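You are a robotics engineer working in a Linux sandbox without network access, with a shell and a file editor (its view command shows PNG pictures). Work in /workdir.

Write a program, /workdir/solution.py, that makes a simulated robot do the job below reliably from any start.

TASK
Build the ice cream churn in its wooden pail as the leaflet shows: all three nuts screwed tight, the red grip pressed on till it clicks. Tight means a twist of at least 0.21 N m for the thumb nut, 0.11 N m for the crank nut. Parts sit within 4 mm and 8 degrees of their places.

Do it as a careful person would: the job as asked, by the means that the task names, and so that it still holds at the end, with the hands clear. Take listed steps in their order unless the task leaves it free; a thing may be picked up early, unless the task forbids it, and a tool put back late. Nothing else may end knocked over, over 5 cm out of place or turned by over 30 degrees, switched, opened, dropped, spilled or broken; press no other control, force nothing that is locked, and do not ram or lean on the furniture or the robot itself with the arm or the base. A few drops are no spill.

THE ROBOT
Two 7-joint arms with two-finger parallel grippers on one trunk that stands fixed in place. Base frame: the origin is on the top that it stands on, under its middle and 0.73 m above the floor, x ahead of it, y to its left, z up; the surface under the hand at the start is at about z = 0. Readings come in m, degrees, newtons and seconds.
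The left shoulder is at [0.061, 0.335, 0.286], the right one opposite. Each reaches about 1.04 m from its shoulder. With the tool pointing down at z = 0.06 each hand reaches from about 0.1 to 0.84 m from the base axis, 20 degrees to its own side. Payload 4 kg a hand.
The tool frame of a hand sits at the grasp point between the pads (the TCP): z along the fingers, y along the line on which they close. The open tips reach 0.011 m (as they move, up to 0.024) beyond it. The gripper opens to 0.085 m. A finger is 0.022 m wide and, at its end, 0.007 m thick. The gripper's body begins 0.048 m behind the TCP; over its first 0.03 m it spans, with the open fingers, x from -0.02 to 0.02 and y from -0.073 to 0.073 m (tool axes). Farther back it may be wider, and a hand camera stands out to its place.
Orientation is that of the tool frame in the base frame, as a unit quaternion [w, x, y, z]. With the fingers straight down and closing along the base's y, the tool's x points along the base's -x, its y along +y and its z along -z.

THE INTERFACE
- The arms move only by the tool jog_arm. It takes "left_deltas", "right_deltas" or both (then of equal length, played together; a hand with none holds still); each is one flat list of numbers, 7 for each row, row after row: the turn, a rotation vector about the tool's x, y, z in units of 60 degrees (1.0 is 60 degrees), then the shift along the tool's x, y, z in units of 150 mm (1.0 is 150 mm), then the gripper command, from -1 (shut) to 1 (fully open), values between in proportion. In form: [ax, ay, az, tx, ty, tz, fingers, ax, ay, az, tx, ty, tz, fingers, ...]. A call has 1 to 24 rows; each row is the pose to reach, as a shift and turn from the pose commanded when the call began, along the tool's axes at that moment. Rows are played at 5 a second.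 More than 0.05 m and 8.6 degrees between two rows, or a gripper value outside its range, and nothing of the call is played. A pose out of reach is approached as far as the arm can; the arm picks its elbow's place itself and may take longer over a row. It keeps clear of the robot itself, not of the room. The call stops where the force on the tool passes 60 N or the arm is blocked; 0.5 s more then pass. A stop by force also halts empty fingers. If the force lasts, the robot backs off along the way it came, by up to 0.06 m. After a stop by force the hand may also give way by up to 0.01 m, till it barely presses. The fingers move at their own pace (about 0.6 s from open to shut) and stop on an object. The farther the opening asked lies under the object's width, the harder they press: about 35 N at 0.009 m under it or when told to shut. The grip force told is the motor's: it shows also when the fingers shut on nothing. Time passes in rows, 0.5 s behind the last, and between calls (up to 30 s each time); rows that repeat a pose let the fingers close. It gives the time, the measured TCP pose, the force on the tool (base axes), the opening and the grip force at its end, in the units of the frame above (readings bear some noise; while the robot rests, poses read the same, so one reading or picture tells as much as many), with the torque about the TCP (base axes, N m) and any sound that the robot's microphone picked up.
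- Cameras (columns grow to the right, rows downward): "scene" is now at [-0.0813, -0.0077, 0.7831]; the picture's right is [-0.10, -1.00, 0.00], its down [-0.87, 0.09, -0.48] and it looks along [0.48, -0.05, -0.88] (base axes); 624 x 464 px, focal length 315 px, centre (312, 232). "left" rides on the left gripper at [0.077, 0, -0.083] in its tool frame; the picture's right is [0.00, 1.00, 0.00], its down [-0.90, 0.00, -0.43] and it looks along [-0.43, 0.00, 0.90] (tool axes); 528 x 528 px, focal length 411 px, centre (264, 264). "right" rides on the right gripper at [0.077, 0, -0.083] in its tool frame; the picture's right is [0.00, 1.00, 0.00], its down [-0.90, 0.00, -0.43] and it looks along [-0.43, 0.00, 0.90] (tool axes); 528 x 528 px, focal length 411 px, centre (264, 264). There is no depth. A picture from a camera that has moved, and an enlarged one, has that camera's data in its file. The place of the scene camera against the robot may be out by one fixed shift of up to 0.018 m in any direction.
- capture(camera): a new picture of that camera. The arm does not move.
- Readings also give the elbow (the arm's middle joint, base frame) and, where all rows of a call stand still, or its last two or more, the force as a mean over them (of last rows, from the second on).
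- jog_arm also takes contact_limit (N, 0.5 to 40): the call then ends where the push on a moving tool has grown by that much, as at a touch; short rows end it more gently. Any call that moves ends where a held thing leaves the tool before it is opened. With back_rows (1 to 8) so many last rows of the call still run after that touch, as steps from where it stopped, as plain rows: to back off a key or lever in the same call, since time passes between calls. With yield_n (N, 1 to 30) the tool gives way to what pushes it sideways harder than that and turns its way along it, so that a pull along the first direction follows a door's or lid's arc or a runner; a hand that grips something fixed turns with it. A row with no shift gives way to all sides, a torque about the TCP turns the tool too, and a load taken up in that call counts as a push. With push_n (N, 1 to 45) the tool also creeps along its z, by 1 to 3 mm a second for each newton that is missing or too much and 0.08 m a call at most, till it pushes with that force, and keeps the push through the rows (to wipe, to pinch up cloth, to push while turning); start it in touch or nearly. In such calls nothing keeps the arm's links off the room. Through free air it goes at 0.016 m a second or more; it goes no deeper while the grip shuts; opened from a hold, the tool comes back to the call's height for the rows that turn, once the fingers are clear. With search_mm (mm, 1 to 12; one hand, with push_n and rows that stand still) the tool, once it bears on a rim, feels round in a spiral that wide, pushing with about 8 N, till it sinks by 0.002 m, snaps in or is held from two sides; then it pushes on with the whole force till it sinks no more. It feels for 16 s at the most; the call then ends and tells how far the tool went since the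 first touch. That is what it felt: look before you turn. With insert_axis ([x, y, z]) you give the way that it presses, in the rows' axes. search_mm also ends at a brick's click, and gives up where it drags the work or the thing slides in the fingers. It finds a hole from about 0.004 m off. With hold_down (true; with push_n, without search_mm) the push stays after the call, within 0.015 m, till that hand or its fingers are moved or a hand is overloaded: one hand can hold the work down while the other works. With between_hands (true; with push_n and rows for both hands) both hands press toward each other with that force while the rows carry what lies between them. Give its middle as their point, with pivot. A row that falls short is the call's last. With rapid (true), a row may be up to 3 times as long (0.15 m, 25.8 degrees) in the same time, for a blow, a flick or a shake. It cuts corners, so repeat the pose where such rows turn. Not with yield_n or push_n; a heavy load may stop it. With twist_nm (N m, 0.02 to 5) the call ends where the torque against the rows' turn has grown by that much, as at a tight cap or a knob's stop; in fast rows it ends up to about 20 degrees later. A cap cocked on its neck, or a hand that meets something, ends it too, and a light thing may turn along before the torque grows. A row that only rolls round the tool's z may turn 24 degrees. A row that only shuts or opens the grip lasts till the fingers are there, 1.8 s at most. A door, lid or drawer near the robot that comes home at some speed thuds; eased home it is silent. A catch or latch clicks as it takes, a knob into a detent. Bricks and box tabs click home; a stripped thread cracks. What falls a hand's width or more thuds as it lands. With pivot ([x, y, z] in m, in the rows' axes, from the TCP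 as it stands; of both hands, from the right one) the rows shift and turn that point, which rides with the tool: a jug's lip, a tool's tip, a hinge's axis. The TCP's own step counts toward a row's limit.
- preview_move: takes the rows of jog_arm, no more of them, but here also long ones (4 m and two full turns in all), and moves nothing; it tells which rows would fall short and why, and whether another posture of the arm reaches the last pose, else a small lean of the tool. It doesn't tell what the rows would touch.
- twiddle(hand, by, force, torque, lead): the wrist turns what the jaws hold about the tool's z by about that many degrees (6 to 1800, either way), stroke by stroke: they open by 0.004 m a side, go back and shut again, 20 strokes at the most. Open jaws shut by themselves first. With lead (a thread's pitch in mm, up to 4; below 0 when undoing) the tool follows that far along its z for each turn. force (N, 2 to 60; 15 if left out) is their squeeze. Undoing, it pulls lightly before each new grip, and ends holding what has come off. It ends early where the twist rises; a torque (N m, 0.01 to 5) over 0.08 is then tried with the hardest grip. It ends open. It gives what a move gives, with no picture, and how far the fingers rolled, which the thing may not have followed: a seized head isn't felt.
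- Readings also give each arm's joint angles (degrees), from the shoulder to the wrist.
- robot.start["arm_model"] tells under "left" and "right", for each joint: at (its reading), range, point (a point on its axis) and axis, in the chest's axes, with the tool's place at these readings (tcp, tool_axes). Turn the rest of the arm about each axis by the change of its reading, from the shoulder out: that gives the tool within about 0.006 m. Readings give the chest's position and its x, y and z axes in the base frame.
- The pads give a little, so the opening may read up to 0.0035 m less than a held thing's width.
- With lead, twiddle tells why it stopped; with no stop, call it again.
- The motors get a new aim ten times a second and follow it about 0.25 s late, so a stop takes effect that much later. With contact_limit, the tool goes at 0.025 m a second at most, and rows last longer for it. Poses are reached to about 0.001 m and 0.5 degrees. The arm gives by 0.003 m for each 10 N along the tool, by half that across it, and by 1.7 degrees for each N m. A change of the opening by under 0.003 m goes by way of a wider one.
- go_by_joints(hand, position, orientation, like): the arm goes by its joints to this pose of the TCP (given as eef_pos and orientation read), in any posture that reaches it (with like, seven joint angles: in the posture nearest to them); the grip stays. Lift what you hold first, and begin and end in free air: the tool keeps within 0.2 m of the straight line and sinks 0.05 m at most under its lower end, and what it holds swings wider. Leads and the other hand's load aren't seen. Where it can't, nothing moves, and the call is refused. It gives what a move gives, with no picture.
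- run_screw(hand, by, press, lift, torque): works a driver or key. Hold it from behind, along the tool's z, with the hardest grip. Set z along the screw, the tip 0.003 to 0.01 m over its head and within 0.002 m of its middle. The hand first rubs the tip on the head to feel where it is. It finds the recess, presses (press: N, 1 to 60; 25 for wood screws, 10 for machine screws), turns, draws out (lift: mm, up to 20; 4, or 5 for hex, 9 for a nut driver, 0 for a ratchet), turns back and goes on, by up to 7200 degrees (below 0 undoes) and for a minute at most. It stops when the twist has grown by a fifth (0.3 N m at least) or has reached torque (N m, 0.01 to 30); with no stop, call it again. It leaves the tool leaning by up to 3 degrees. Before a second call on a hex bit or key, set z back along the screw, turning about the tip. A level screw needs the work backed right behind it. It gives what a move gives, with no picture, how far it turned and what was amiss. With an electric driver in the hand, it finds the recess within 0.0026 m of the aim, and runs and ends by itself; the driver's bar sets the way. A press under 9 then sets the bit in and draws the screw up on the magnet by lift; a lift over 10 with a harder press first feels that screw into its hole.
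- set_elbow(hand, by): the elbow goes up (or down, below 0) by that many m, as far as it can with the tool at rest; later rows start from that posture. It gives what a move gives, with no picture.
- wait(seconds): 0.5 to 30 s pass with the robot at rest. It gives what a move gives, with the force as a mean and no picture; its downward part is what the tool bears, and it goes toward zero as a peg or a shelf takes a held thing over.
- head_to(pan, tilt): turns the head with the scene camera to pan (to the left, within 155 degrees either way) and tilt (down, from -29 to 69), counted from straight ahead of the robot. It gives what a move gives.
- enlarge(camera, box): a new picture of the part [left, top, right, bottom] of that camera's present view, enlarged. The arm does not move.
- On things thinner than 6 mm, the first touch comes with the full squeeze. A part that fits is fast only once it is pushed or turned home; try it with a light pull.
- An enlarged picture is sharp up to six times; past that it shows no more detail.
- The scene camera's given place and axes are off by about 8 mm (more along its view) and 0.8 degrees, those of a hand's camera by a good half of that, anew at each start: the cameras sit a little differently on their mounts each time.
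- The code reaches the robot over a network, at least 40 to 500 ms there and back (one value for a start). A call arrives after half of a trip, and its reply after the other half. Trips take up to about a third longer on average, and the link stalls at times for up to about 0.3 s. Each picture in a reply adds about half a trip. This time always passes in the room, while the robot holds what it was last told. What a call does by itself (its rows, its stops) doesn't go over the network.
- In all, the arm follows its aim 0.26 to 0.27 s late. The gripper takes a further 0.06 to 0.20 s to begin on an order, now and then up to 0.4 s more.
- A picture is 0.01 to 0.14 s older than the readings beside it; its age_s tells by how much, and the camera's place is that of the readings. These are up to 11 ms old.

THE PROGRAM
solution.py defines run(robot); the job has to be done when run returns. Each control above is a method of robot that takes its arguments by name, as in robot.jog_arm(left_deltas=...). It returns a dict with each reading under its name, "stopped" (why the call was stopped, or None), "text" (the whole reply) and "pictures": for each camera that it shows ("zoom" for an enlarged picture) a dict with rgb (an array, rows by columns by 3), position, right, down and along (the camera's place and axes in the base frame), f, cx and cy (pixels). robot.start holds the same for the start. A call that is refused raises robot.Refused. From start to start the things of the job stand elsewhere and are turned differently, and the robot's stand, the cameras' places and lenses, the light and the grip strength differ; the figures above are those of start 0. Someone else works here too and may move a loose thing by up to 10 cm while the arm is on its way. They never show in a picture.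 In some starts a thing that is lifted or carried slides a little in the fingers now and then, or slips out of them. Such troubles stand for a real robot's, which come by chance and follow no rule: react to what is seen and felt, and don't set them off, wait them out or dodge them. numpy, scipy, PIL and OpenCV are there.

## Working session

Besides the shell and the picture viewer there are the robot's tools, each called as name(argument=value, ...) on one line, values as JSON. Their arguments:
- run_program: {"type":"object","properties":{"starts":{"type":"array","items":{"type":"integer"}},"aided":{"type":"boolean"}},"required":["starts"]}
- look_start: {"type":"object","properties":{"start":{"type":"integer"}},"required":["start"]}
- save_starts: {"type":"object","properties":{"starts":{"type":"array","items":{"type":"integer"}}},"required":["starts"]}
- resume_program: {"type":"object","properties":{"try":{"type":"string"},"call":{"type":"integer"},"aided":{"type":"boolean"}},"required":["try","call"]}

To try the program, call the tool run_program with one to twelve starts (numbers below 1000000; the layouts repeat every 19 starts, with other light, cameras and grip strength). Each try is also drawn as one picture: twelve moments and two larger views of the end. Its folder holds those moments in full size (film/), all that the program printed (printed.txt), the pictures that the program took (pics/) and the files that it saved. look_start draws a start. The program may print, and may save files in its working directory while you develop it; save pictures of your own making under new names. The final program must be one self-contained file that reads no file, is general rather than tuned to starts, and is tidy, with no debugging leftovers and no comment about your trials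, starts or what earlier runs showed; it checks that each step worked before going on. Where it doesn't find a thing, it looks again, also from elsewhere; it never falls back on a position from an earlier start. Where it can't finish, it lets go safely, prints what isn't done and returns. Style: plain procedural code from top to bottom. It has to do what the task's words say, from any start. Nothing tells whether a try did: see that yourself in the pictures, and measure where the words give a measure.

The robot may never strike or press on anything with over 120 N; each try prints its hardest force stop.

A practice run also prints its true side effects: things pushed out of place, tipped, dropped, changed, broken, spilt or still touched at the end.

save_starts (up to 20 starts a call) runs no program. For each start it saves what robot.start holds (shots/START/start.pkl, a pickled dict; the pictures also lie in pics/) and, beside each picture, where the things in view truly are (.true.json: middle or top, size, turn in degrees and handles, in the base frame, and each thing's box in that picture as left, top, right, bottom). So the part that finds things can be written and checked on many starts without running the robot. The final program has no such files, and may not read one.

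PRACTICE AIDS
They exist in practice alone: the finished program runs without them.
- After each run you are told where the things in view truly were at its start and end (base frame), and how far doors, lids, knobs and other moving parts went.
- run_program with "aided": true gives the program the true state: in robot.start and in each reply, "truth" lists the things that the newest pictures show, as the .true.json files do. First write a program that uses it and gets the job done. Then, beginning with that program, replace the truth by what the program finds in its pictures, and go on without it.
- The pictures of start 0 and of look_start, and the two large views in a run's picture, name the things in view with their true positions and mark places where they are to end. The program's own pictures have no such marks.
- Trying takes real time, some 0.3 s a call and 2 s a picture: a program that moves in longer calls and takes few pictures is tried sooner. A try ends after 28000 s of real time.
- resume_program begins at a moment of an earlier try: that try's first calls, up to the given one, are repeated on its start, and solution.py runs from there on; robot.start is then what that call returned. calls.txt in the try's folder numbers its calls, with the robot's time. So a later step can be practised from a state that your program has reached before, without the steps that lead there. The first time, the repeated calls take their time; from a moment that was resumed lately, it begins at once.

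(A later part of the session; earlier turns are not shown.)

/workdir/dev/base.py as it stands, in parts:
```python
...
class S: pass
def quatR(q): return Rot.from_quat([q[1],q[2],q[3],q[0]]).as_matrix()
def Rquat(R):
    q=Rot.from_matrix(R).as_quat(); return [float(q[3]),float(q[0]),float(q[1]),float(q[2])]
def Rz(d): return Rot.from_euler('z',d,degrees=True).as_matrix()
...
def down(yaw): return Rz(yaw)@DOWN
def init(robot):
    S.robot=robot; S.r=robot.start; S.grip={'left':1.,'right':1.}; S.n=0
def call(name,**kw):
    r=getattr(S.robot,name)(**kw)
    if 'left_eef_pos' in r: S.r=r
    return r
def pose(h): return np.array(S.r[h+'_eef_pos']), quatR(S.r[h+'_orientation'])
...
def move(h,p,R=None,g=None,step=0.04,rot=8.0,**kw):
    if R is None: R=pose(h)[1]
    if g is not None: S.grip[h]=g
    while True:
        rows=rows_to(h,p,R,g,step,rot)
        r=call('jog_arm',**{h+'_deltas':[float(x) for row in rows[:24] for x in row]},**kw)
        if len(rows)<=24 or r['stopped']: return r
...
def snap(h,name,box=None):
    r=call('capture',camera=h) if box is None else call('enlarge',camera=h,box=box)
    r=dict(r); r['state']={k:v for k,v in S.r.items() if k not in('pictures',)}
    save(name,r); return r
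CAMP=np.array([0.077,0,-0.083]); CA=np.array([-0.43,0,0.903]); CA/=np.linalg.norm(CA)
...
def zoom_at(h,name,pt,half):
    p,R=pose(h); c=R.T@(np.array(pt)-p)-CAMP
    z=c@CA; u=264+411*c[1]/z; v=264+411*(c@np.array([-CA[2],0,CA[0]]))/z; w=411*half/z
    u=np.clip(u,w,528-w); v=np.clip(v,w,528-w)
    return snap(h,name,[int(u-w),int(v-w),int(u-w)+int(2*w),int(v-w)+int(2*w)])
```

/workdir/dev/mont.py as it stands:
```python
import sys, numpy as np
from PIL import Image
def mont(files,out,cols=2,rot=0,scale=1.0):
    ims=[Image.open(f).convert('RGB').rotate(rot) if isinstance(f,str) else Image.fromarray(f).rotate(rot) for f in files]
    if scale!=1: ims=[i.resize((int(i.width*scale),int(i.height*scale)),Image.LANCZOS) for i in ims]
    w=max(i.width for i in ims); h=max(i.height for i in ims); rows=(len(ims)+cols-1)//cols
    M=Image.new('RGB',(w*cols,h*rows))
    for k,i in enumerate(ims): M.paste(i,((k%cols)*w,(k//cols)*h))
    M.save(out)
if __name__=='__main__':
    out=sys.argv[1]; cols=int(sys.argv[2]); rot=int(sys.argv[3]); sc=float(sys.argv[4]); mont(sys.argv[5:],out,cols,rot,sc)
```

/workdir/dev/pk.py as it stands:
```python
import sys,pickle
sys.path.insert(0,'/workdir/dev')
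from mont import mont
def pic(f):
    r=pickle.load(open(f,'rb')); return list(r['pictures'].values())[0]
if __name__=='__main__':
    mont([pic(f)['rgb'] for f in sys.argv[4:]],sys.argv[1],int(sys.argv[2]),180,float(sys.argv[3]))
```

View /workdir/view/a.png

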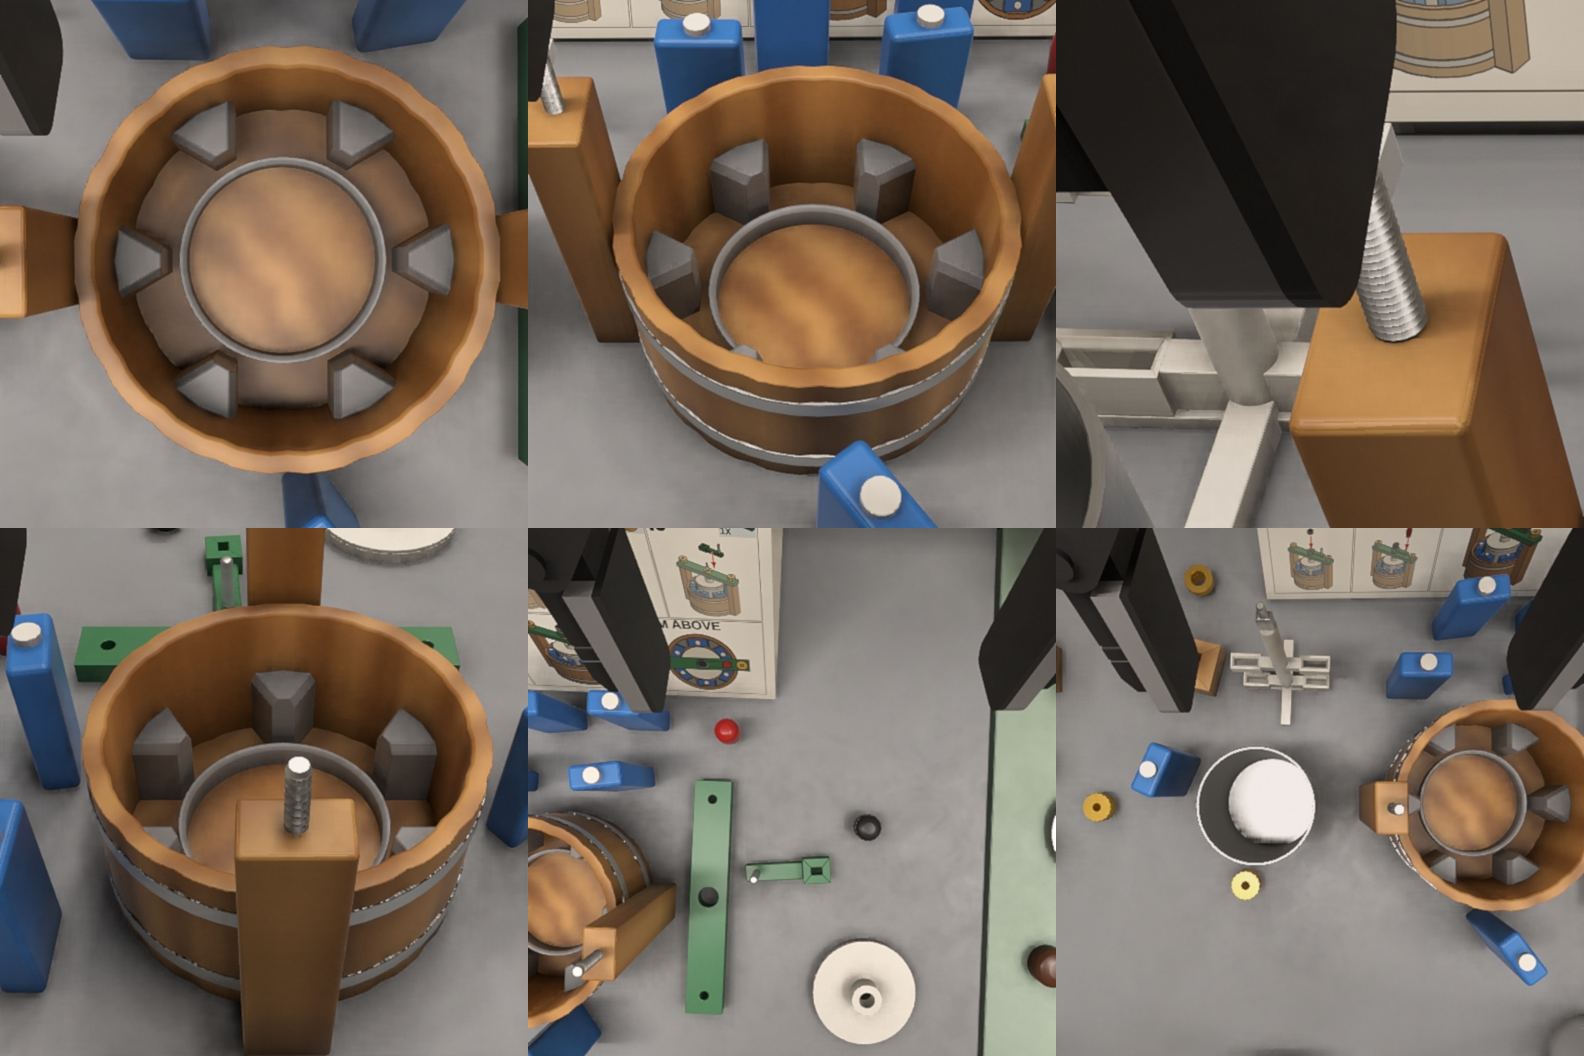

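View /workdir/view/b.png

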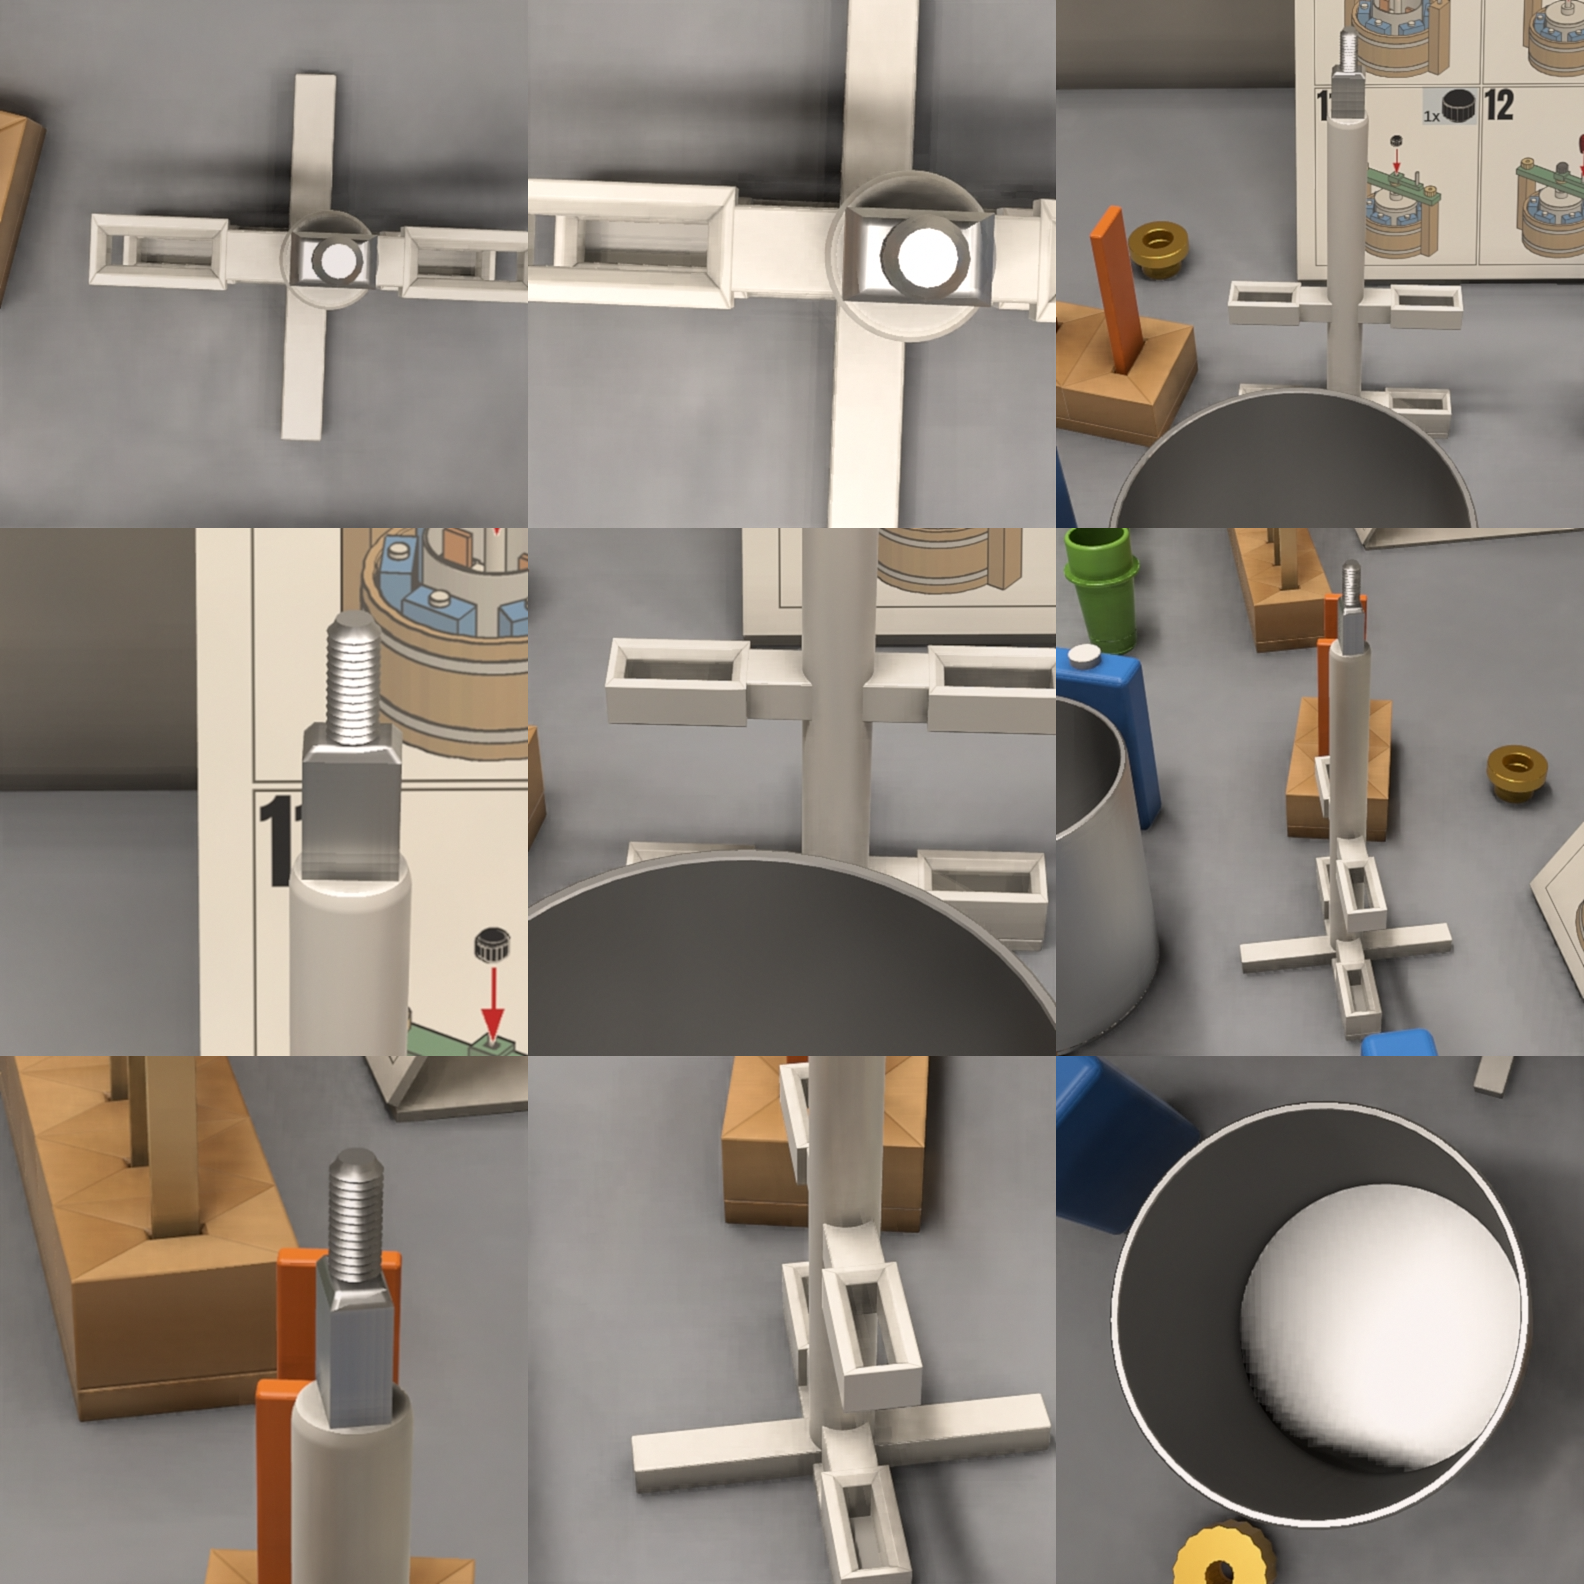

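```bash
cd /workdir/runs/005_start12; python3 /workdir/dev/pk.py /workdir/view/a.png 3 0.9 slatobl_0.pkl slatobl_1.pkl nuttop_0.pkl nutobl_0.pkl cranktop_0.pkl cranktop_1.pkl crankobl_0.pkl lidobl_0.pkl canobl_0.pkl; python3 - <<'EOF'
import pickle
r=pickle.load(open('crankobl_0.pkl','rb'))
print([ (t['name'],t['centre'],t['size']) for t in r['truth']])
print({k:v for k,v in r['pictures']['zoom'].items() if k!='rgb'})
import json,glob
seen={}
for f in glob.glob('/workdir/shots/*/pics/*.true.json'):
    for t in json.load(open(f))['things']:
        seen.setdefault(t['name'],[]).append(t)
for k,v in seen.items(): print(k,len(v),v[0])
EOF
```

```text
[('churn pail', [0.33, -0.2, 0.089], [0.226, 0.18, 0.178]), ('freezer pack', [0.362, 0.1, 0.048], [0.046, 0.022, 0.095]), ('freezer pack', [0.451, -0.139, 0.048], [0.046, 0.022, 0.095]), ('freezer pack', [0.198, -0.22, 0.048], [0.046, 0.022, 0.095]), ('freezer pack', [0.515, -0.188, 0.048], [0.046, 0.022, 0.095]), ('freezer pack', [0.457, -0.263, 0.048], [0.046, 0.022, 0.095]), ('freezer pack', [0.52, -0.276, 0.048], [0.046, 0.022, 0.095]), ('scraper slat', [0.483, 0.118, 0.054], [0.02, 0.005, 0.092]), ('scraper slat', [0.473, 0.08, 0.054], [0.02, 0.005, 0.092]), ('churn can', [0.33, 0.006, 0.054], [0.098, 0.098, 0.108]), ('churn dasher', [0.458, -0.011, 0.093], [0.089, 0.09, 0.186]), ('can lid', [0.246, -0.515, 0.014], [0.106, 0.106, 0.027]), ('churn bridge', [0.339, -0.35, 0.008], [0.24, 0.038, 0.015]), ('bearing bush', [0.564, 0.08, 0.01], [0.03, 0.03, 0.019]), ('churn crank', [0.368, -0.43, 0.023], [0.088, 0.026, 0.046]), ('thumb nut', [0.245, 0.032, 0.009], [0.03, 0.03, 0.018])]
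{'position': array([ 0.1665, -0.3121,  0.2969]), 'right': array([ 0.5043,  0.8636, -0.0032]), 'down': array([ 0.6579, -0.3817,  0.6493]), 'along': array([ 0.5595, -0.3294, -0.7606]), 'f': 1735.6, 'cx': 266.1, 'cy': 266.1, 'age_s': 0.048}
churn pail 57 {'name': 'churn pail', 'centre': [0.346, -0.109, 0.089], 'size': [0.226, 0.18, 0.178], 'yaw': -88.0, 'tilt': 0, 'foot_top_z': [0.0, 0.178], 'box': [284, 233, 353, 289]}
freezer pack 339 {'name': 'freezer pack', 'centre': [0.378, 0.111, 0.048], 'size': [0.046, 0.022, 0.095], 'yaw': -152.0, 'tilt': 0, 'foot_top_z': [0.0, 0.095], 'box': [249, 252, 264, 274]}
scraper slat 114 {'name': 'scraper slat', 'centre': [0.397, 0.211, 0.054], 'size': [0.02, 0.005, 0.092], 'yaw': 0.0, 'tilt': 0, 'foot_top_z': [0.008, 0.1], 'box': [223, 253, 231, 269]}
churn can 57 {'name': 'churn can', 'centre': [0.239, 0.115, 0.054], 'size': [0.098, 0.098, 0.108], 'yaw': -128.0, 'tilt': 0, 'foot_top_z': [0.0, 0.108], 'box': [238, 278, 275, 319]}
churn dasher 57 {'name': 'churn dasher', 'centre': [0.476, 0.079, 0.093], 'size': [0.089, 0.09, 0.186], 'yaw': -78.0, 'tilt': 0, 'foot_top_z': [0.0, 0.186], 'box': [250, 216, 276, 256]}
can lid 57 {'name': 'can lid', 'centre': [0.248, -0.424, 0.014], 'size': [0.106, 0.106, 0.027], 'yaw': 91.0, 'tilt': 0, 'foot_top_z': [0.0, 0.027], 'box': [392, 261, 422, 288]}
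churn bridge 57 {'name': 'churn bridge', 'centre': [0.399, -0.28, 0.008], 'size': [0.24, 0.038, 0.015], 'yaw': -3.0, 'tilt': 0, 'foot_top_z': [0.0, 0.015], 'box': [345, 222, 370, 275]}
bearing bush 57 {'name': 'bearing bush', 'centre': [0.52, 0.223, 0.01], 'size': [0.03, 0.03, 0.019], 'yaw': -64.0, 'tilt': 0, 'foot_top_z': [0.0, 0.019], 'box': [224, 238, 232, 245]}
thumb nut 78 {'name': 'thumb nut', 'centre': [0.44, 0.277, 0.009], 'size': [0.03, 0.03, 0.018], 'yaw': 98.0, 'tilt': 0, 'foot_top_z': [0.0, 0.018], 'box': [209, 257, 218, 265]}
churn crank 39 {'name': 'churn crank', 'centre': [0.164, -0.745, 0.023], 'size': [0.088, 0.026, 0.046], 'yaw': -100.0, 'tilt': 0, 'foot_top_z': [0.0, 0.046], 'box': [368, 207, 386, 224]}
```

View /workdir/view/a.png

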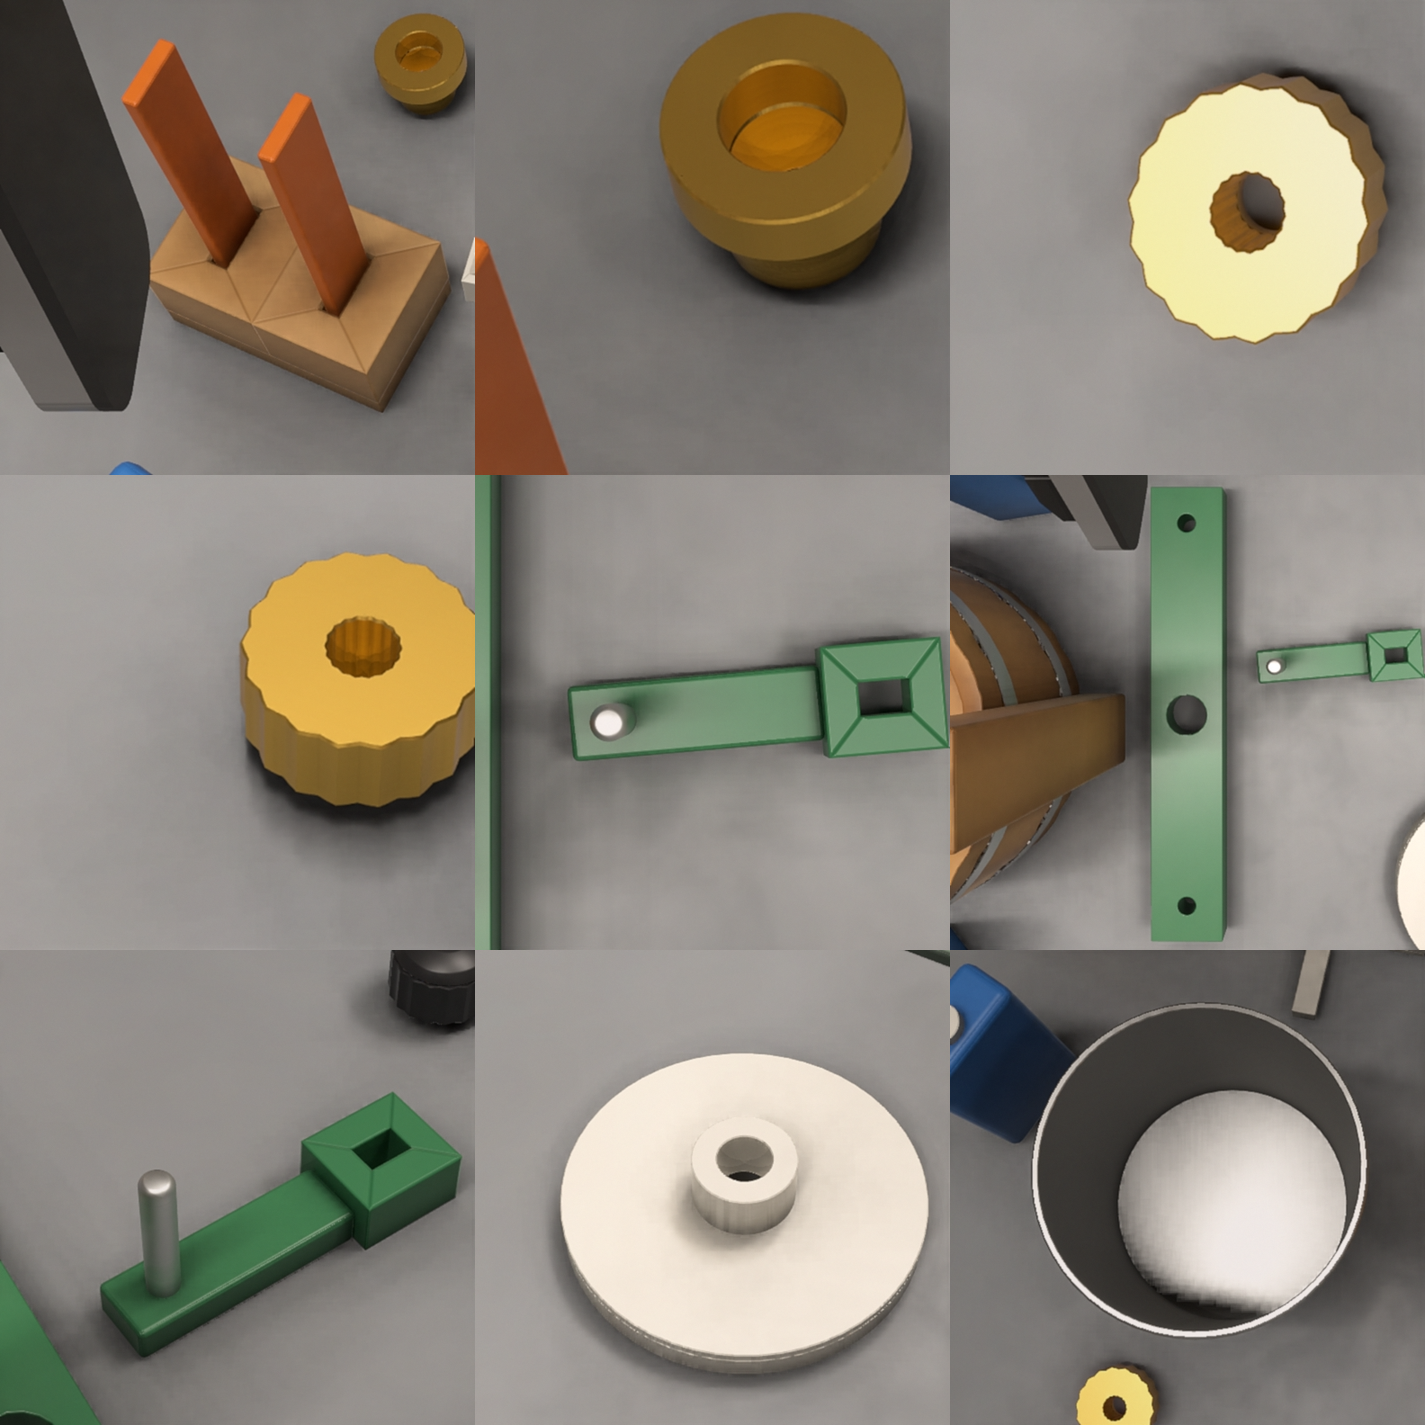

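```bash
cd /workdir; cat > dev/t1.py <<'EOF'
import pickle,glob,numpy as np,sys
sys.path.insert(0,'/workdir/dev')
from base import *
np.set_printoptions(precision=4,suppress=True,linewidth=160)
A=[]
for f in sorted(glob.glob('runs/005_start12/*.pkl')):
    r=pickle.load(open(f,'rb')); p=list(r['pictures'].values())[0]; s=r['state']
    Rc=np.c_[p['right'],p['down'],p['along']]; Rt=quatR(s['right_orientation']); t=np.array(s['right_eef_pos'])
    c=Rt.T@(p['position']-t); rv=Rot.from_matrix(Rt.T@Rc).as_euler('xyz',degrees=True)
    A.append(np.r_[c*1000,rv])
A=np.array(A); print(A[::3]); print(A.mean(0),A.std(0))
A=[]
for k in range(19):
    s=pickle.load(open(f'shots/{k}/start.pkl','rb'))
    for h in ('left','right'):
        p=s['pictures'][h]
        Rc=np.c_[p['right'],p['down'],p['along']]; Rt=quatR(s[h+'_orientation']); t=np.array(s[h+'_eef_pos'])
        A.append(np.r_[Rt.T@(p['position']-t)*1000,Rot.from_matrix(Rt.T@Rc).as_euler('xyz',degrees=True)])
A=np.array(A); print(A.mean(0),A.std(0))
for k in range(19):
    s=pickle.load(open(f'shots/{k}/start.pkl','rb'))
    print(k,s['left_joint angles'],s['right_joint angles'])
EOF
python3 dev/t1.py
```

```text
[[ 77.4678   0.4322 -83.8463 -25.5701   0.1147  89.9878]
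 [ 77.1693  -0.2582 -83.2585 -25.5525  -0.247   90.0573]
 [ 76.3297   1.2948 -82.866  -25.4179   0.255   90.2373]
 [ 77.3903   0.9482 -83.3096 -25.4307  -0.0008  90.0406]
 [ 76.0064   0.3982 -83.8024 -25.4792   0.0305  89.9619]
 [ 76.8707   0.8438 -83.988  -25.3324  -0.1894  89.9005]
 [ 77.7002   0.722  -83.7104 -25.617   -0.0029  90.0122]
 [ 76.716    0.6187 -83.4443 -25.4016   0.072   90.0375]
 [ 76.2128   0.9458 -84.492  -24.9949   0.0664  89.9444]
 [ 77.069    0.7572 -83.4046 -25.4494   0.0105  89.9884]
 [ 77.4944   0.9499 -83.1331 -25.5418  -0.1094  89.8661]]
[ 76.9828   0.4997 -83.5732 -25.4415  -0.0002  89.9836] [0.5551 0.483  0.3493 0.1369 0.1045 0.0814]
[ 77.1333  -0.0207 -83.5623 -25.502    0.0086  89.9739] [0.9449 0.755  0.5411 0.0637 0.063  0.064 ]
0 [10.9, 23.7, -29.4, 84.0, 11.8, 75.4, 138.8] [122.7, -29.3, 76.3, 97.2, 28.4, 90.3, 131.9]
1 [-18.4, 24.1, -61.4, 90.2, 21.4, 78.5, 134.8] [-10.4, 19.9, -46.1, 93.5, 14.8, 73.0, 141.6]
2 [46.2, 33.5, 7.9, 48.2, -4.4, 98.5, 139.7] [0.2, 19.4, 39.1, 84.2, -12.3, 80.7, -140.7]
3 [-18.3, 23.0, -61.4, 86.8, 20.2, 82.2, 136.0] [-37.0, 34.6, -81.4, 81.5, 34.2, 92.1, 138.8]
4 [21.6, 10.5, -19.1, 87.6, 3.4, 82.5, 139.2] [-21.5, 18.5, -59.4, 84.9, 15.9, 85.5, 142.2]
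5 [39.9, 34.2, -7.2, 45.7, 4.1, 100.3, 134.9] [1.4, 20.8, 42.1, 74.7, -13.8, 89.5, -141.1]
6 [35.5, 29.8, -8.0, 53.3, 4.0, 97.1, 138.0] [11.3, 19.8, 47.6, 87.2, -14.7, 79.5, -142.7]
7 [49.5, 38.0, 5.7, 53.2, -3.5, 88.9, 135.1] [-0.2, 7.5, 32.6, 96.3, -4.1, 77.4, -146.5]
8 [31.2, 31.0, -18.1, 52.5, 9.3, 97.7, 134.4] [-14.7, 22.5, 27.5, 85.3, -10.5, 74.7, -136.8]
9 [23.2, 36.9, -17.1, 51.9, 10.2, 92.3, 143.4] [9.5, 33.3, 50.0, 76.4, -25.2, 81.5, -140.6]
10 [-4.3, 7.7, -22.8, 99.6, 3.1, 73.4, 160.8] [-1.3, 19.9, -38.7, 86.3, 12.6, 78.1, 141.6]
11 [36.3, 42.9, 0.1, 43.2, -0.1, 94.0, 143.7] [-5.9, 17.1, 34.2, 88.6, -9.8, 77.2, -139.0]
12 [26.5, 40.1, -15.6, 54.3, 10.0, 86.7, 140.9] [121.3, -27.6, 76.0, 94.6, 26.7, 92.3, 134.1]
13 [45.9, 37.0, 2.2, 40.2, -1.3, 102.8, 135.6] [10.1, 18.1, 46.6, 82.2, -13.1, 85.2, -143.9]
14 [12.3, 23.2, 45.3, 80.0, -16.4, 83.5, -147.6] [42.9, 20.0, -2.5, 86.2, 0.9, 73.8, 134.5]
15 [41.0, 29.2, -21.0, 64.3, 10.1, 88.2, 120.1] [0.6, 17.3, 41.9, 79.8, -11.5, 87.2, -139.3]
16 [20.7, 9.2, -18.9, 85.3, 3.0, 86.0, 140.4] [-7.8, 18.4, -44.5, 85.1, 12.9, 81.7, 142.9]
17 [7.7, 24.1, -32.8, 86.6, 13.3, 73.2, 137.9] [-35.3, 33.1, -74.8, 85.8, 31.9, 85.3, 140.4]
18 [43.8, 33.6, 2.8, 46.2, -1.6, 100.2, 138.2] [-9.0, 28.1, 35.3, 79.4, -16.2, 77.5, -135.4]
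```

save_starts(starts=[19,20,21,26,30,37])

```text
shots/19: start.pkl, pics/000_scene.true.json, pics/000_right.true.json, pics/000_left.true.json
shots/20: start.pkl, pics/000_scene.true.json, pics/000_right.true.json, pics/000_left.true.json
shots/21: start.pkl, pics/000_scene.true.json, pics/000_right.true.json, pics/000_left.true.json
shots/26: start.pkl, pics/000_scene.true.json, pics/000_right.true.json, pics/000_left.true.json
shots/30: start.pkl, pics/000_scene.true.json, pics/000_right.true.json, pics/000_left.true.json
shots/37: start.pkl, pics/000_scene.true.json, pics/000_right.true.json, pics/000_left.true.json
```

```bash
cd /workdir; cat > dev/t2.py <<'EOF'
import pickle,glob,numpy as np,sys,cv2,json
sys.path.insert(0,'/workdir/dev')
from base import *
from scipy.optimize import least_squares
np.set_printoptions(precision=4,suppress=True,linewidth=160)
for k in (19,20,21,26,30,37):
    a=json.load(open(f'shots/{k}/pics/000_scene.true.json'))['things']; b=json.load(open(f'shots/{k%19}/pics/000_scene.true.json'))['things']
    s=pickle.load(open(f'shots/{k}/start.pkl','rb'))
    print(k,[ (x['centre'][:2],y['centre'][:2]) for x,y in zip(a[:3],b[:3])], s['right_joint angles'])
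fs=[f'runs/005_start12/{n}.pkl' for n in ['cal0','cal1','cal2','cal3','cal4','cal5','w0','w1','pailobl_0','pailobl2_0','dashobl_0']]
P=[list(pickle.load(open(f,'rb'))['pictures'].values())[0] for f in fs]
sift=cv2.SIFT_create(3000)
K=[sift.detectAndCompute(cv2.cvtColor(p['rgb'],cv2.COLOR_RGB2GRAY),None) for p in P]
def cam(p,x):
    R=np.c_[p['right'],p['down'],p['along']]; u,_,vt=np.linalg.svd(R); R=u@vt
    return p['position']+R@x[:3]*1e-3, R@Rot.from_rotvec(x[3:6],degrees=True).as_matrix()
def rays(p,uv,x):
    c,R=cam(p,x); f=p['f']*(1+x[6]*1e-2); d=np.c_[(uv[:,0]+0.5-p['cx'])/f,(uv[:,1]+0.5-p['cy'])/f,np.ones(len(uv))]
    if p['f']<420:
        r2=(d[:,:2]**2).sum(1); d[:,:2]*=(1+x[7]*1e-2*r2)[:,None]
    d=d@R.T; return c,d/np.linalg.norm(d,axis=1)[:,None]
M=[]
bf=cv2.BFMatcher()
for i in range(len(P)):
    for j in range(i):
        m=[a for a,b in bf.knnMatch(K[i][1],K[j][1],2) if a.distance<0.7*b.distance]
        if len(m)<5: continue
        a=np.array([K[i][0][q.queryIdx].pt for q in m])-0.25; b=np.array([K[j][0][q.trainIdx].pt for q in m])-0.25
        M.append([i,j,a,b])
def res(x,split=False):
    o=[]
    for i,j,a,b in M:
        c1,d1=rays(P[i],a,x); c2,d2=rays(P[j],b,x)
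        n=np.cross(d1,d2); nn=np.linalg.norm(n,axis=1)
        o.append((n@(c1-c2))/nn*1000)
    return o if split else np.concatenate(o)
x=np.zeros(8)
for thr in (15,3,1):
    r=res(x,True)
    for m,e in zip(M,r):
        k=abs(e)<thr; m[2]=m[2][k]; m[3]=m[3][k]
    s=least_squares(lambda y:res(np.r_[y,0,0]),x[:6],loss='soft_l1',f_scale=0.2); x[:6]=s.x
    print(thr,len(s.fun),x,np.median(abs(s.fun)))
s=least_squares(res,x,loss='soft_l1',f_scale=0.2); print(s.x,np.median(abs(s.fun)), np.sqrt(np.diag(np.linalg.inv(s.jac.T@s.jac)))*0.2)
for m,e in zip(M,res(x,True)):
    if len(e)>15: print(m[0],m[1],len(e),round(np.median(e),3),round(e.std(),3))
EOF
python3 dev/t2.py
```

```text
19 [([0.301, -0.158], [0.301, -0.159]), ([0.499, -0.086], [0.499, -0.086]), ([0.466, -0.243], [0.466, -0.243])] [-41.1, 28.2, -76.6, 80.8, 27.5, 91.8, 147.1]
20 [([0.336, -0.101], [0.336, -0.101]), ([0.483, -0.026], [0.483, -0.026]), ([0.475, -0.079], [0.475, -0.079])] [-10.2, 17.5, -45.6, 86.7, 12.6, 81.1, 144.0]
21 [([0.268, -0.297], [0.268, -0.297]), ([0.37, 0.099], [0.37, 0.099]), ([0.467, -0.2], [0.468, -0.2])] [8.8, 11.1, 41.1, 99.5, -7.7, 72.3, -145.9]
26 [([0.23, -0.4], [0.23, -0.4]), ([0.396, -0.412], [0.395, -0.412]), ([0.059, -0.434], [0.059, -0.434])] [-1.3, 24.3, 37.5, 81.8, -14.8, 78.9, -140.8]
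30 [([0.591, -0.399], [0.591, -0.399]), ([0.657, -0.574], [0.657, -0.574]), ([0.759, -0.352], [0.759, -0.352])] [-24.2, 23.0, 20.8, 80.3, -8.2, 78.1, -134.9]
37 [([0.219, -0.474], [0.219, -0.474]), ([0.323, -0.126], [0.323, -0.126]), ([0.513, -0.687], [0.571, -0.805])] [23.3, 16.6, 57.8, 98.9, -14.7, 72.6, -142.1]
15 1218 [8.9971 1.1438 7.678  0.3604 0.2347 0.2241 0.     0.    ] 0.3115231433418798
3 1093 [8.2475 1.0798 7.3524 0.3508 0.3513 0.2783 0.     0.    ] 0.21494828732853385
1 1004 [8.1153 1.129  7.3086 0.3554 0.3714 0.2787 0.     0.    ] 0.19178222539701428
[ 8.1782  1.1562  8.537   0.3645  0.3651  0.2928 -0.319   0.1474] 0.1852924583284346 [0.0578 0.0828 0.1902 0.0103 0.0082 0.0083 0.0419 0.0743]
1 0 83 0.017 0.226
2 1 69 -0.099 0.325
3 1 64 0.157 0.406
3 2 66 0.32 0.372
4 0 72 0.034 0.295
4 1 67 0.183 0.372
4 2 52 0.068 0.307
4 3 137 -0.05 0.321
5 0 124 0.063 0.293
5 4 66 -0.149 0.36
7 1 35 0.11 0.232
10 1 41 0.035 0.329
```

```bash
cd /workdir
cat > dev/kin.py <<'EOF'
import numpy as np
from scipy.spatial.transform import Rotation as Rot
def skew(a): return np.array([[0,-a[2],a[1]],[a[2],0,-a[0]],[-a[1],a[0],0]])
class Arm:
    def __init__(s,start,h):
        m=start['arm_model'][h]; c=np.array(start['chest position']); C=np.array(start['chest axes']).T
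        s.at=np.array(m['at']); s.range=np.array(m['range']); s.pt=np.array(m['point'])@C.T+c
        s.ax=np.array(m['axis'])@C.T; s.ax/=np.linalg.norm(s.ax,axis=1)[:,None]
        s.tcp=C@np.array(m['tcp'])+c; s.R=C@np.array(m['tool_axes']).T
    def fk(s,q):
        R=np.eye(3); t=np.zeros(3); P=[];A=[]
        for i in range(7):
            P.append(R@s.pt[i]+t); A.append(R@s.ax[i])
            K=skew(s.ax[i]); a=np.radians(q[i]-s.at[i]); E=np.eye(3)+np.sin(a)*K+(1-np.cos(a))*K@K
            t=t+R@(s.pt[i]-E@s.pt[i]); R=R@E
        return R@s.tcp+t,R@s.R,np.array(P),np.array(A)
    def ik(s,p,R,q0,it=60):
        q=np.array(q0,float)
        for k in range(it):
            t,Q,P,A=s.fk(q)
            e=np.r_[p-t,0.3*Rot.from_matrix(R@Q.T).as_rotvec()]
            J=np.r_[np.cross(A,t-P).T,0.3*A.T]
            Ji=J.T@np.linalg.inv(J@J.T+1e-4*np.eye(6))
            d=np.degrees(Ji@e)+(np.eye(7)-Ji@J)@(np.array([0,0,-q[2],0,-q[4],0,0]))*(0.3 if k<it-10 else 0)
            q=q+d*min(1,20/max(abs(d).max(),1e-9))
            q[6]=(q[6]+180)%360-180
            q=np.clip(q,s.range[:,0],s.range[:,1])
        return q,np.linalg.norm(e)
EOF
cat > dev/t3.py <<'EOF'
import pickle,glob,numpy as np,sys
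sys.path.insert(0,'/workdir/dev')
from base import *; from kin import *
np.set_printoptions(precision=4,suppress=True,linewidth=160)
for k in (0,5,12):
  s=pickle.load(open(f'shots/{k}/start.pkl','rb'))
  for h in ('left','right'):
    a=Arm(s,h); t,R,P,A=a.fk(np.zeros(7)); print(k,h,t,R.round(3).tolist())
    if k==0: print(np.c_[P,A])
a=Arm(s,'right')
for f in sorted(glob.glob('runs/005_start12/*.pkl'))[::3]:
    r=pickle.load(open(f,'rb'))['state']; t,R,P,A=a.fk(r['right_joint angles'])
    print((t-r['right_eef_pos'])*1000, Rot.from_matrix(R.T@quatR(r['right_orientation'])).as_rotvec(degrees=True), (P[3]-r['right_elbow'])*1000)
EOF
python3 dev/t3.py
```

```text
0 left [0.0599 0.3284 1.3305] [[-1.0, -0.0, -0.0], [0.0, -1.0, -0.0], [-0.0, -0.0, 1.0]]
[[ 0.06    0.3298  0.1575  0.      0.     -1.    ]
 [ 0.06    0.3352  0.2858  0.0001  1.      0.    ]
 [ 0.06    0.3416  0.4962 -0.     -0.      1.    ]
 [ 0.06    0.3351  0.7066  0.0001  1.     -0.    ]
 [ 0.06    0.3288  0.9151 -0.0001 -0.      1.    ]
 [ 0.0599  0.3286  1.021   0.      1.      0.    ]
 [ 0.0599  0.3284  1.1885 -0.0001 -0.      1.    ]]
0 right [ 0.0603 -0.3288  1.3305] [[-1.0, -0.0, 0.0], [0.0, -1.0, -0.0], [0.0, -0.0, 1.0]]
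[[ 0.06   -0.3302  0.1575  0.      0.      1.    ]
 [ 0.06   -0.3356  0.2858 -0.      1.      0.    ]
 [ 0.0601 -0.3419  0.4962 -0.     -0.     -1.    ]
 [ 0.0601 -0.3355  0.7066  0.0001  1.     -0.    ]
 [ 0.0602 -0.3292  0.915  -0.0001 -0.     -1.    ]
 [ 0.0602 -0.329   1.021   0.0001  1.     -0.    ]
 [ 0.0602 -0.3288  1.1884 -0.0001  0.     -1.    ]]
5 left [0.0601 0.3289 1.3305] [[-1.0, -0.0, -0.0], [0.0, -1.0, 0.0], [-0.0, 0.0, 1.0]]
5 right [ 0.0601 -0.3285  1.3306] [[-1.0, -0.0, -0.0], [0.0, -1.0, 0.0], [-0.0, 0.0, 1.0]]
12 left [0.0601 0.3286 1.3305] [[-1.0, -0.0, -0.0], [0.0, -1.0, -0.0], [-0.0, -0.0, 1.0]]
12 right [ 0.0601 -0.3288  1.3306] [[-1.0, -0.0, 0.0], [0.0, -1.0, -0.0], [0.0, -0.0, 1.0]]
[-0.3772 -0.1394  0.4646] [-0.0718 -0.0471  0.0354] [-1.1435 -1.4929  1.6104]
[-0.1221 -0.0536  0.3257] [-0.0981 -0.0121 -0.0593] [-2.2361  0.3494  2.2837]
[ 0.3681 -0.4634 -0.2907] [ 0.0067  0.0287 -0.0249] [ 0.448  -0.4583  3.2176]
[0.1209 0.3183 0.174 ] [ 0.0299 -0.0065 -0.0159] [0.1246 2.3076 1.5126]
[-0.0515  0.0733  0.5934] [-0.0427 -0.0047  0.0662] [ 1.239  -1.3347  0.4974]
[ 0.314  -0.1183  0.248 ] [-0.0826  0.0469  0.0177] [-0.2978  1.2598  2.3787]
[0.0513 0.317  0.2587] [ 0.0011 -0.0043  0.0099] [-1.2689  0.3181  2.8358]
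[ 0.3834  0.0451 -0.0546] [ 0.0365 -0.0705 -0.0703] [-0.5233 -1.9351 -2.5685]
[0.3233 0.4813 0.3029] [ 0.0939  0.0249 -0.0391] [-1.8509 -0.1908  0.2125]
[0.2345 0.0554 0.331 ] [-0.0111 -0.004  -0.0231] [ 0.0092 -0.4562  3.8064]
[-0.0599  0.3794  0.6116] [-0.0405  0.1363  0.1497] [ 0.2997  0.2732 -1.9658]
```

```bash
cd /workdir; cat >> dev/base.py <<'EOF'
from kin import Arm
def go(h,p,R):
    a=Arm(S.robot.start,h); p=np.array(p,float)
    w=p-R[:,2]*0.31-a.pt[0]; az=np.degrees(np.arctan2(w[1],w[0]))*a.ax[0][2]
    best=None
    for q6 in (80,-60,20):
      for q7 in (-120,0,120):
        q,e=a.ik(p,R,[az,20,0,90,0,q6,q7])
        c=e*1e4+abs(q[2])+abs(q[4])*0.3
        if best is None or c<best[0]: best=(c,q,e)
    q=best[1]; t=S.r['time']
    try: r=call('go_by_joints',hand=h,position=[float(x) for x in p],orientation=Rquat(R),like=[float(x) for x in q])
    except S.robot.Refused as ex:
        print('REFUSED',ex,q.round()); return None
    print('go',h,p.round(3),q.round(),round(best[2],4),'->',r[h+'_joint angles'],r['stopped'],'dt',round(r['time']-t,1),'err',((pose(h)[0]-p)*1000).round(1))
    return r
def camlook(c,pt,roll=0):
    c=np.array(c,float); a=np.array(pt)-c; a/=np.linalg.norm(a)
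    up=np.array([0,0,1.]) if abs(a[2])<0.99 else np.array([1.,0,0])
    dn=up-a*(a@up); dn/=np.linalg.norm(dn); rt=np.cross(dn,a)
    Rc=np.c_[rt,dn,a]@Rz(roll); M=np.c_[[0,1,0],[-CA[2],0,CA[0]],CA]
    R=Rc@M.T; return c-R@CAMP,R
EOF
cat > solution.py <<'EOF'
import sys,os,time
sys.path.insert(0,'/workdir/dev')
from base import *
np.set_printoptions(precision=4,suppress=True,linewidth=160)
def rel(h,name):
    r=snap(h,name); p=r['pictures'][h]; t,Rt=pose(h); Rc=np.c_[p['right'],p['down'],p['along']]
    print('   rel',(Rt.T@(p['position']-t)*1000).round(2),Rot.from_matrix(Rt.T@Rc).as_euler('xyz',degrees=True).round(2))
def run(robot):
    init(robot)
    r=go('right',[0.3,-0.45,0.42],down(0)); print(r['text'])
    r=go('right',[0.3,-0.45,0.42],down(90))
    r=go('left',[0.35,0.2,0.36],down(180))
    p,R=camlook([0.35,-0.25,0.47],[0.35,0.2,0.47],0); go('right',p,R); rel('right','a0'); call('wait',seconds=2); rel('right','a1')
    zoom_at('right','side_open',[0.35,0.2,0.46],0.13)
    r=go('left',[0.35,0.2,0.36],down(90)); call('wait',seconds=1)
    zoom_at('right','front_open',[0.35,0.2,0.46],0.13)
    for g in (0.3,-0.3,-1):
        r=move('left',*pose('left'),g=g); call('wait',seconds=1); print(g,S.r['left_finger_gap'])
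        zoom_at('right',f'front_{g}',[0.35,0.2,0.46],0.13); rel('left',f'own_{g}')
    r=go('left',[0.35,0.2,0.36],down(180)); call('wait',seconds=1)
    zoom_at('right','side_shut',[0.35,0.2,0.46],0.13)
    r=go('left',[-0.1,0.65,0.40],down(90))
    p,R=camlook([0.25,-0.45,0.40],[0,0,0.25],0); go('right',p,R);call('wait',seconds=1); rel('right','trunk0')
    p,R=camlook([0.48,-0.15,0.45],[0,0.05,0.25],0); go('right',p,R);call('wait',seconds=1); rel('right','trunk1')
    p,R=camlook([-0.03,-0.62,0.35],[0,0,0.3],0); go('right',p,R);call('wait',seconds=1); rel('right','trunk2')
    go('right',[-0.15,-0.6,0.40],down(-90))
    call('head_to',pan=-25,tilt=62); snap('scene','scene0')
    go('left',[0.35,0.1,0.40],down(0))
    p,R=camlook([0.45,0.25,0.42],[0.06,-0.33,0.2],0); go('left',p,R);call('wait',seconds=1); rel('left','base0')
EOF
```

```text
(no output)
```

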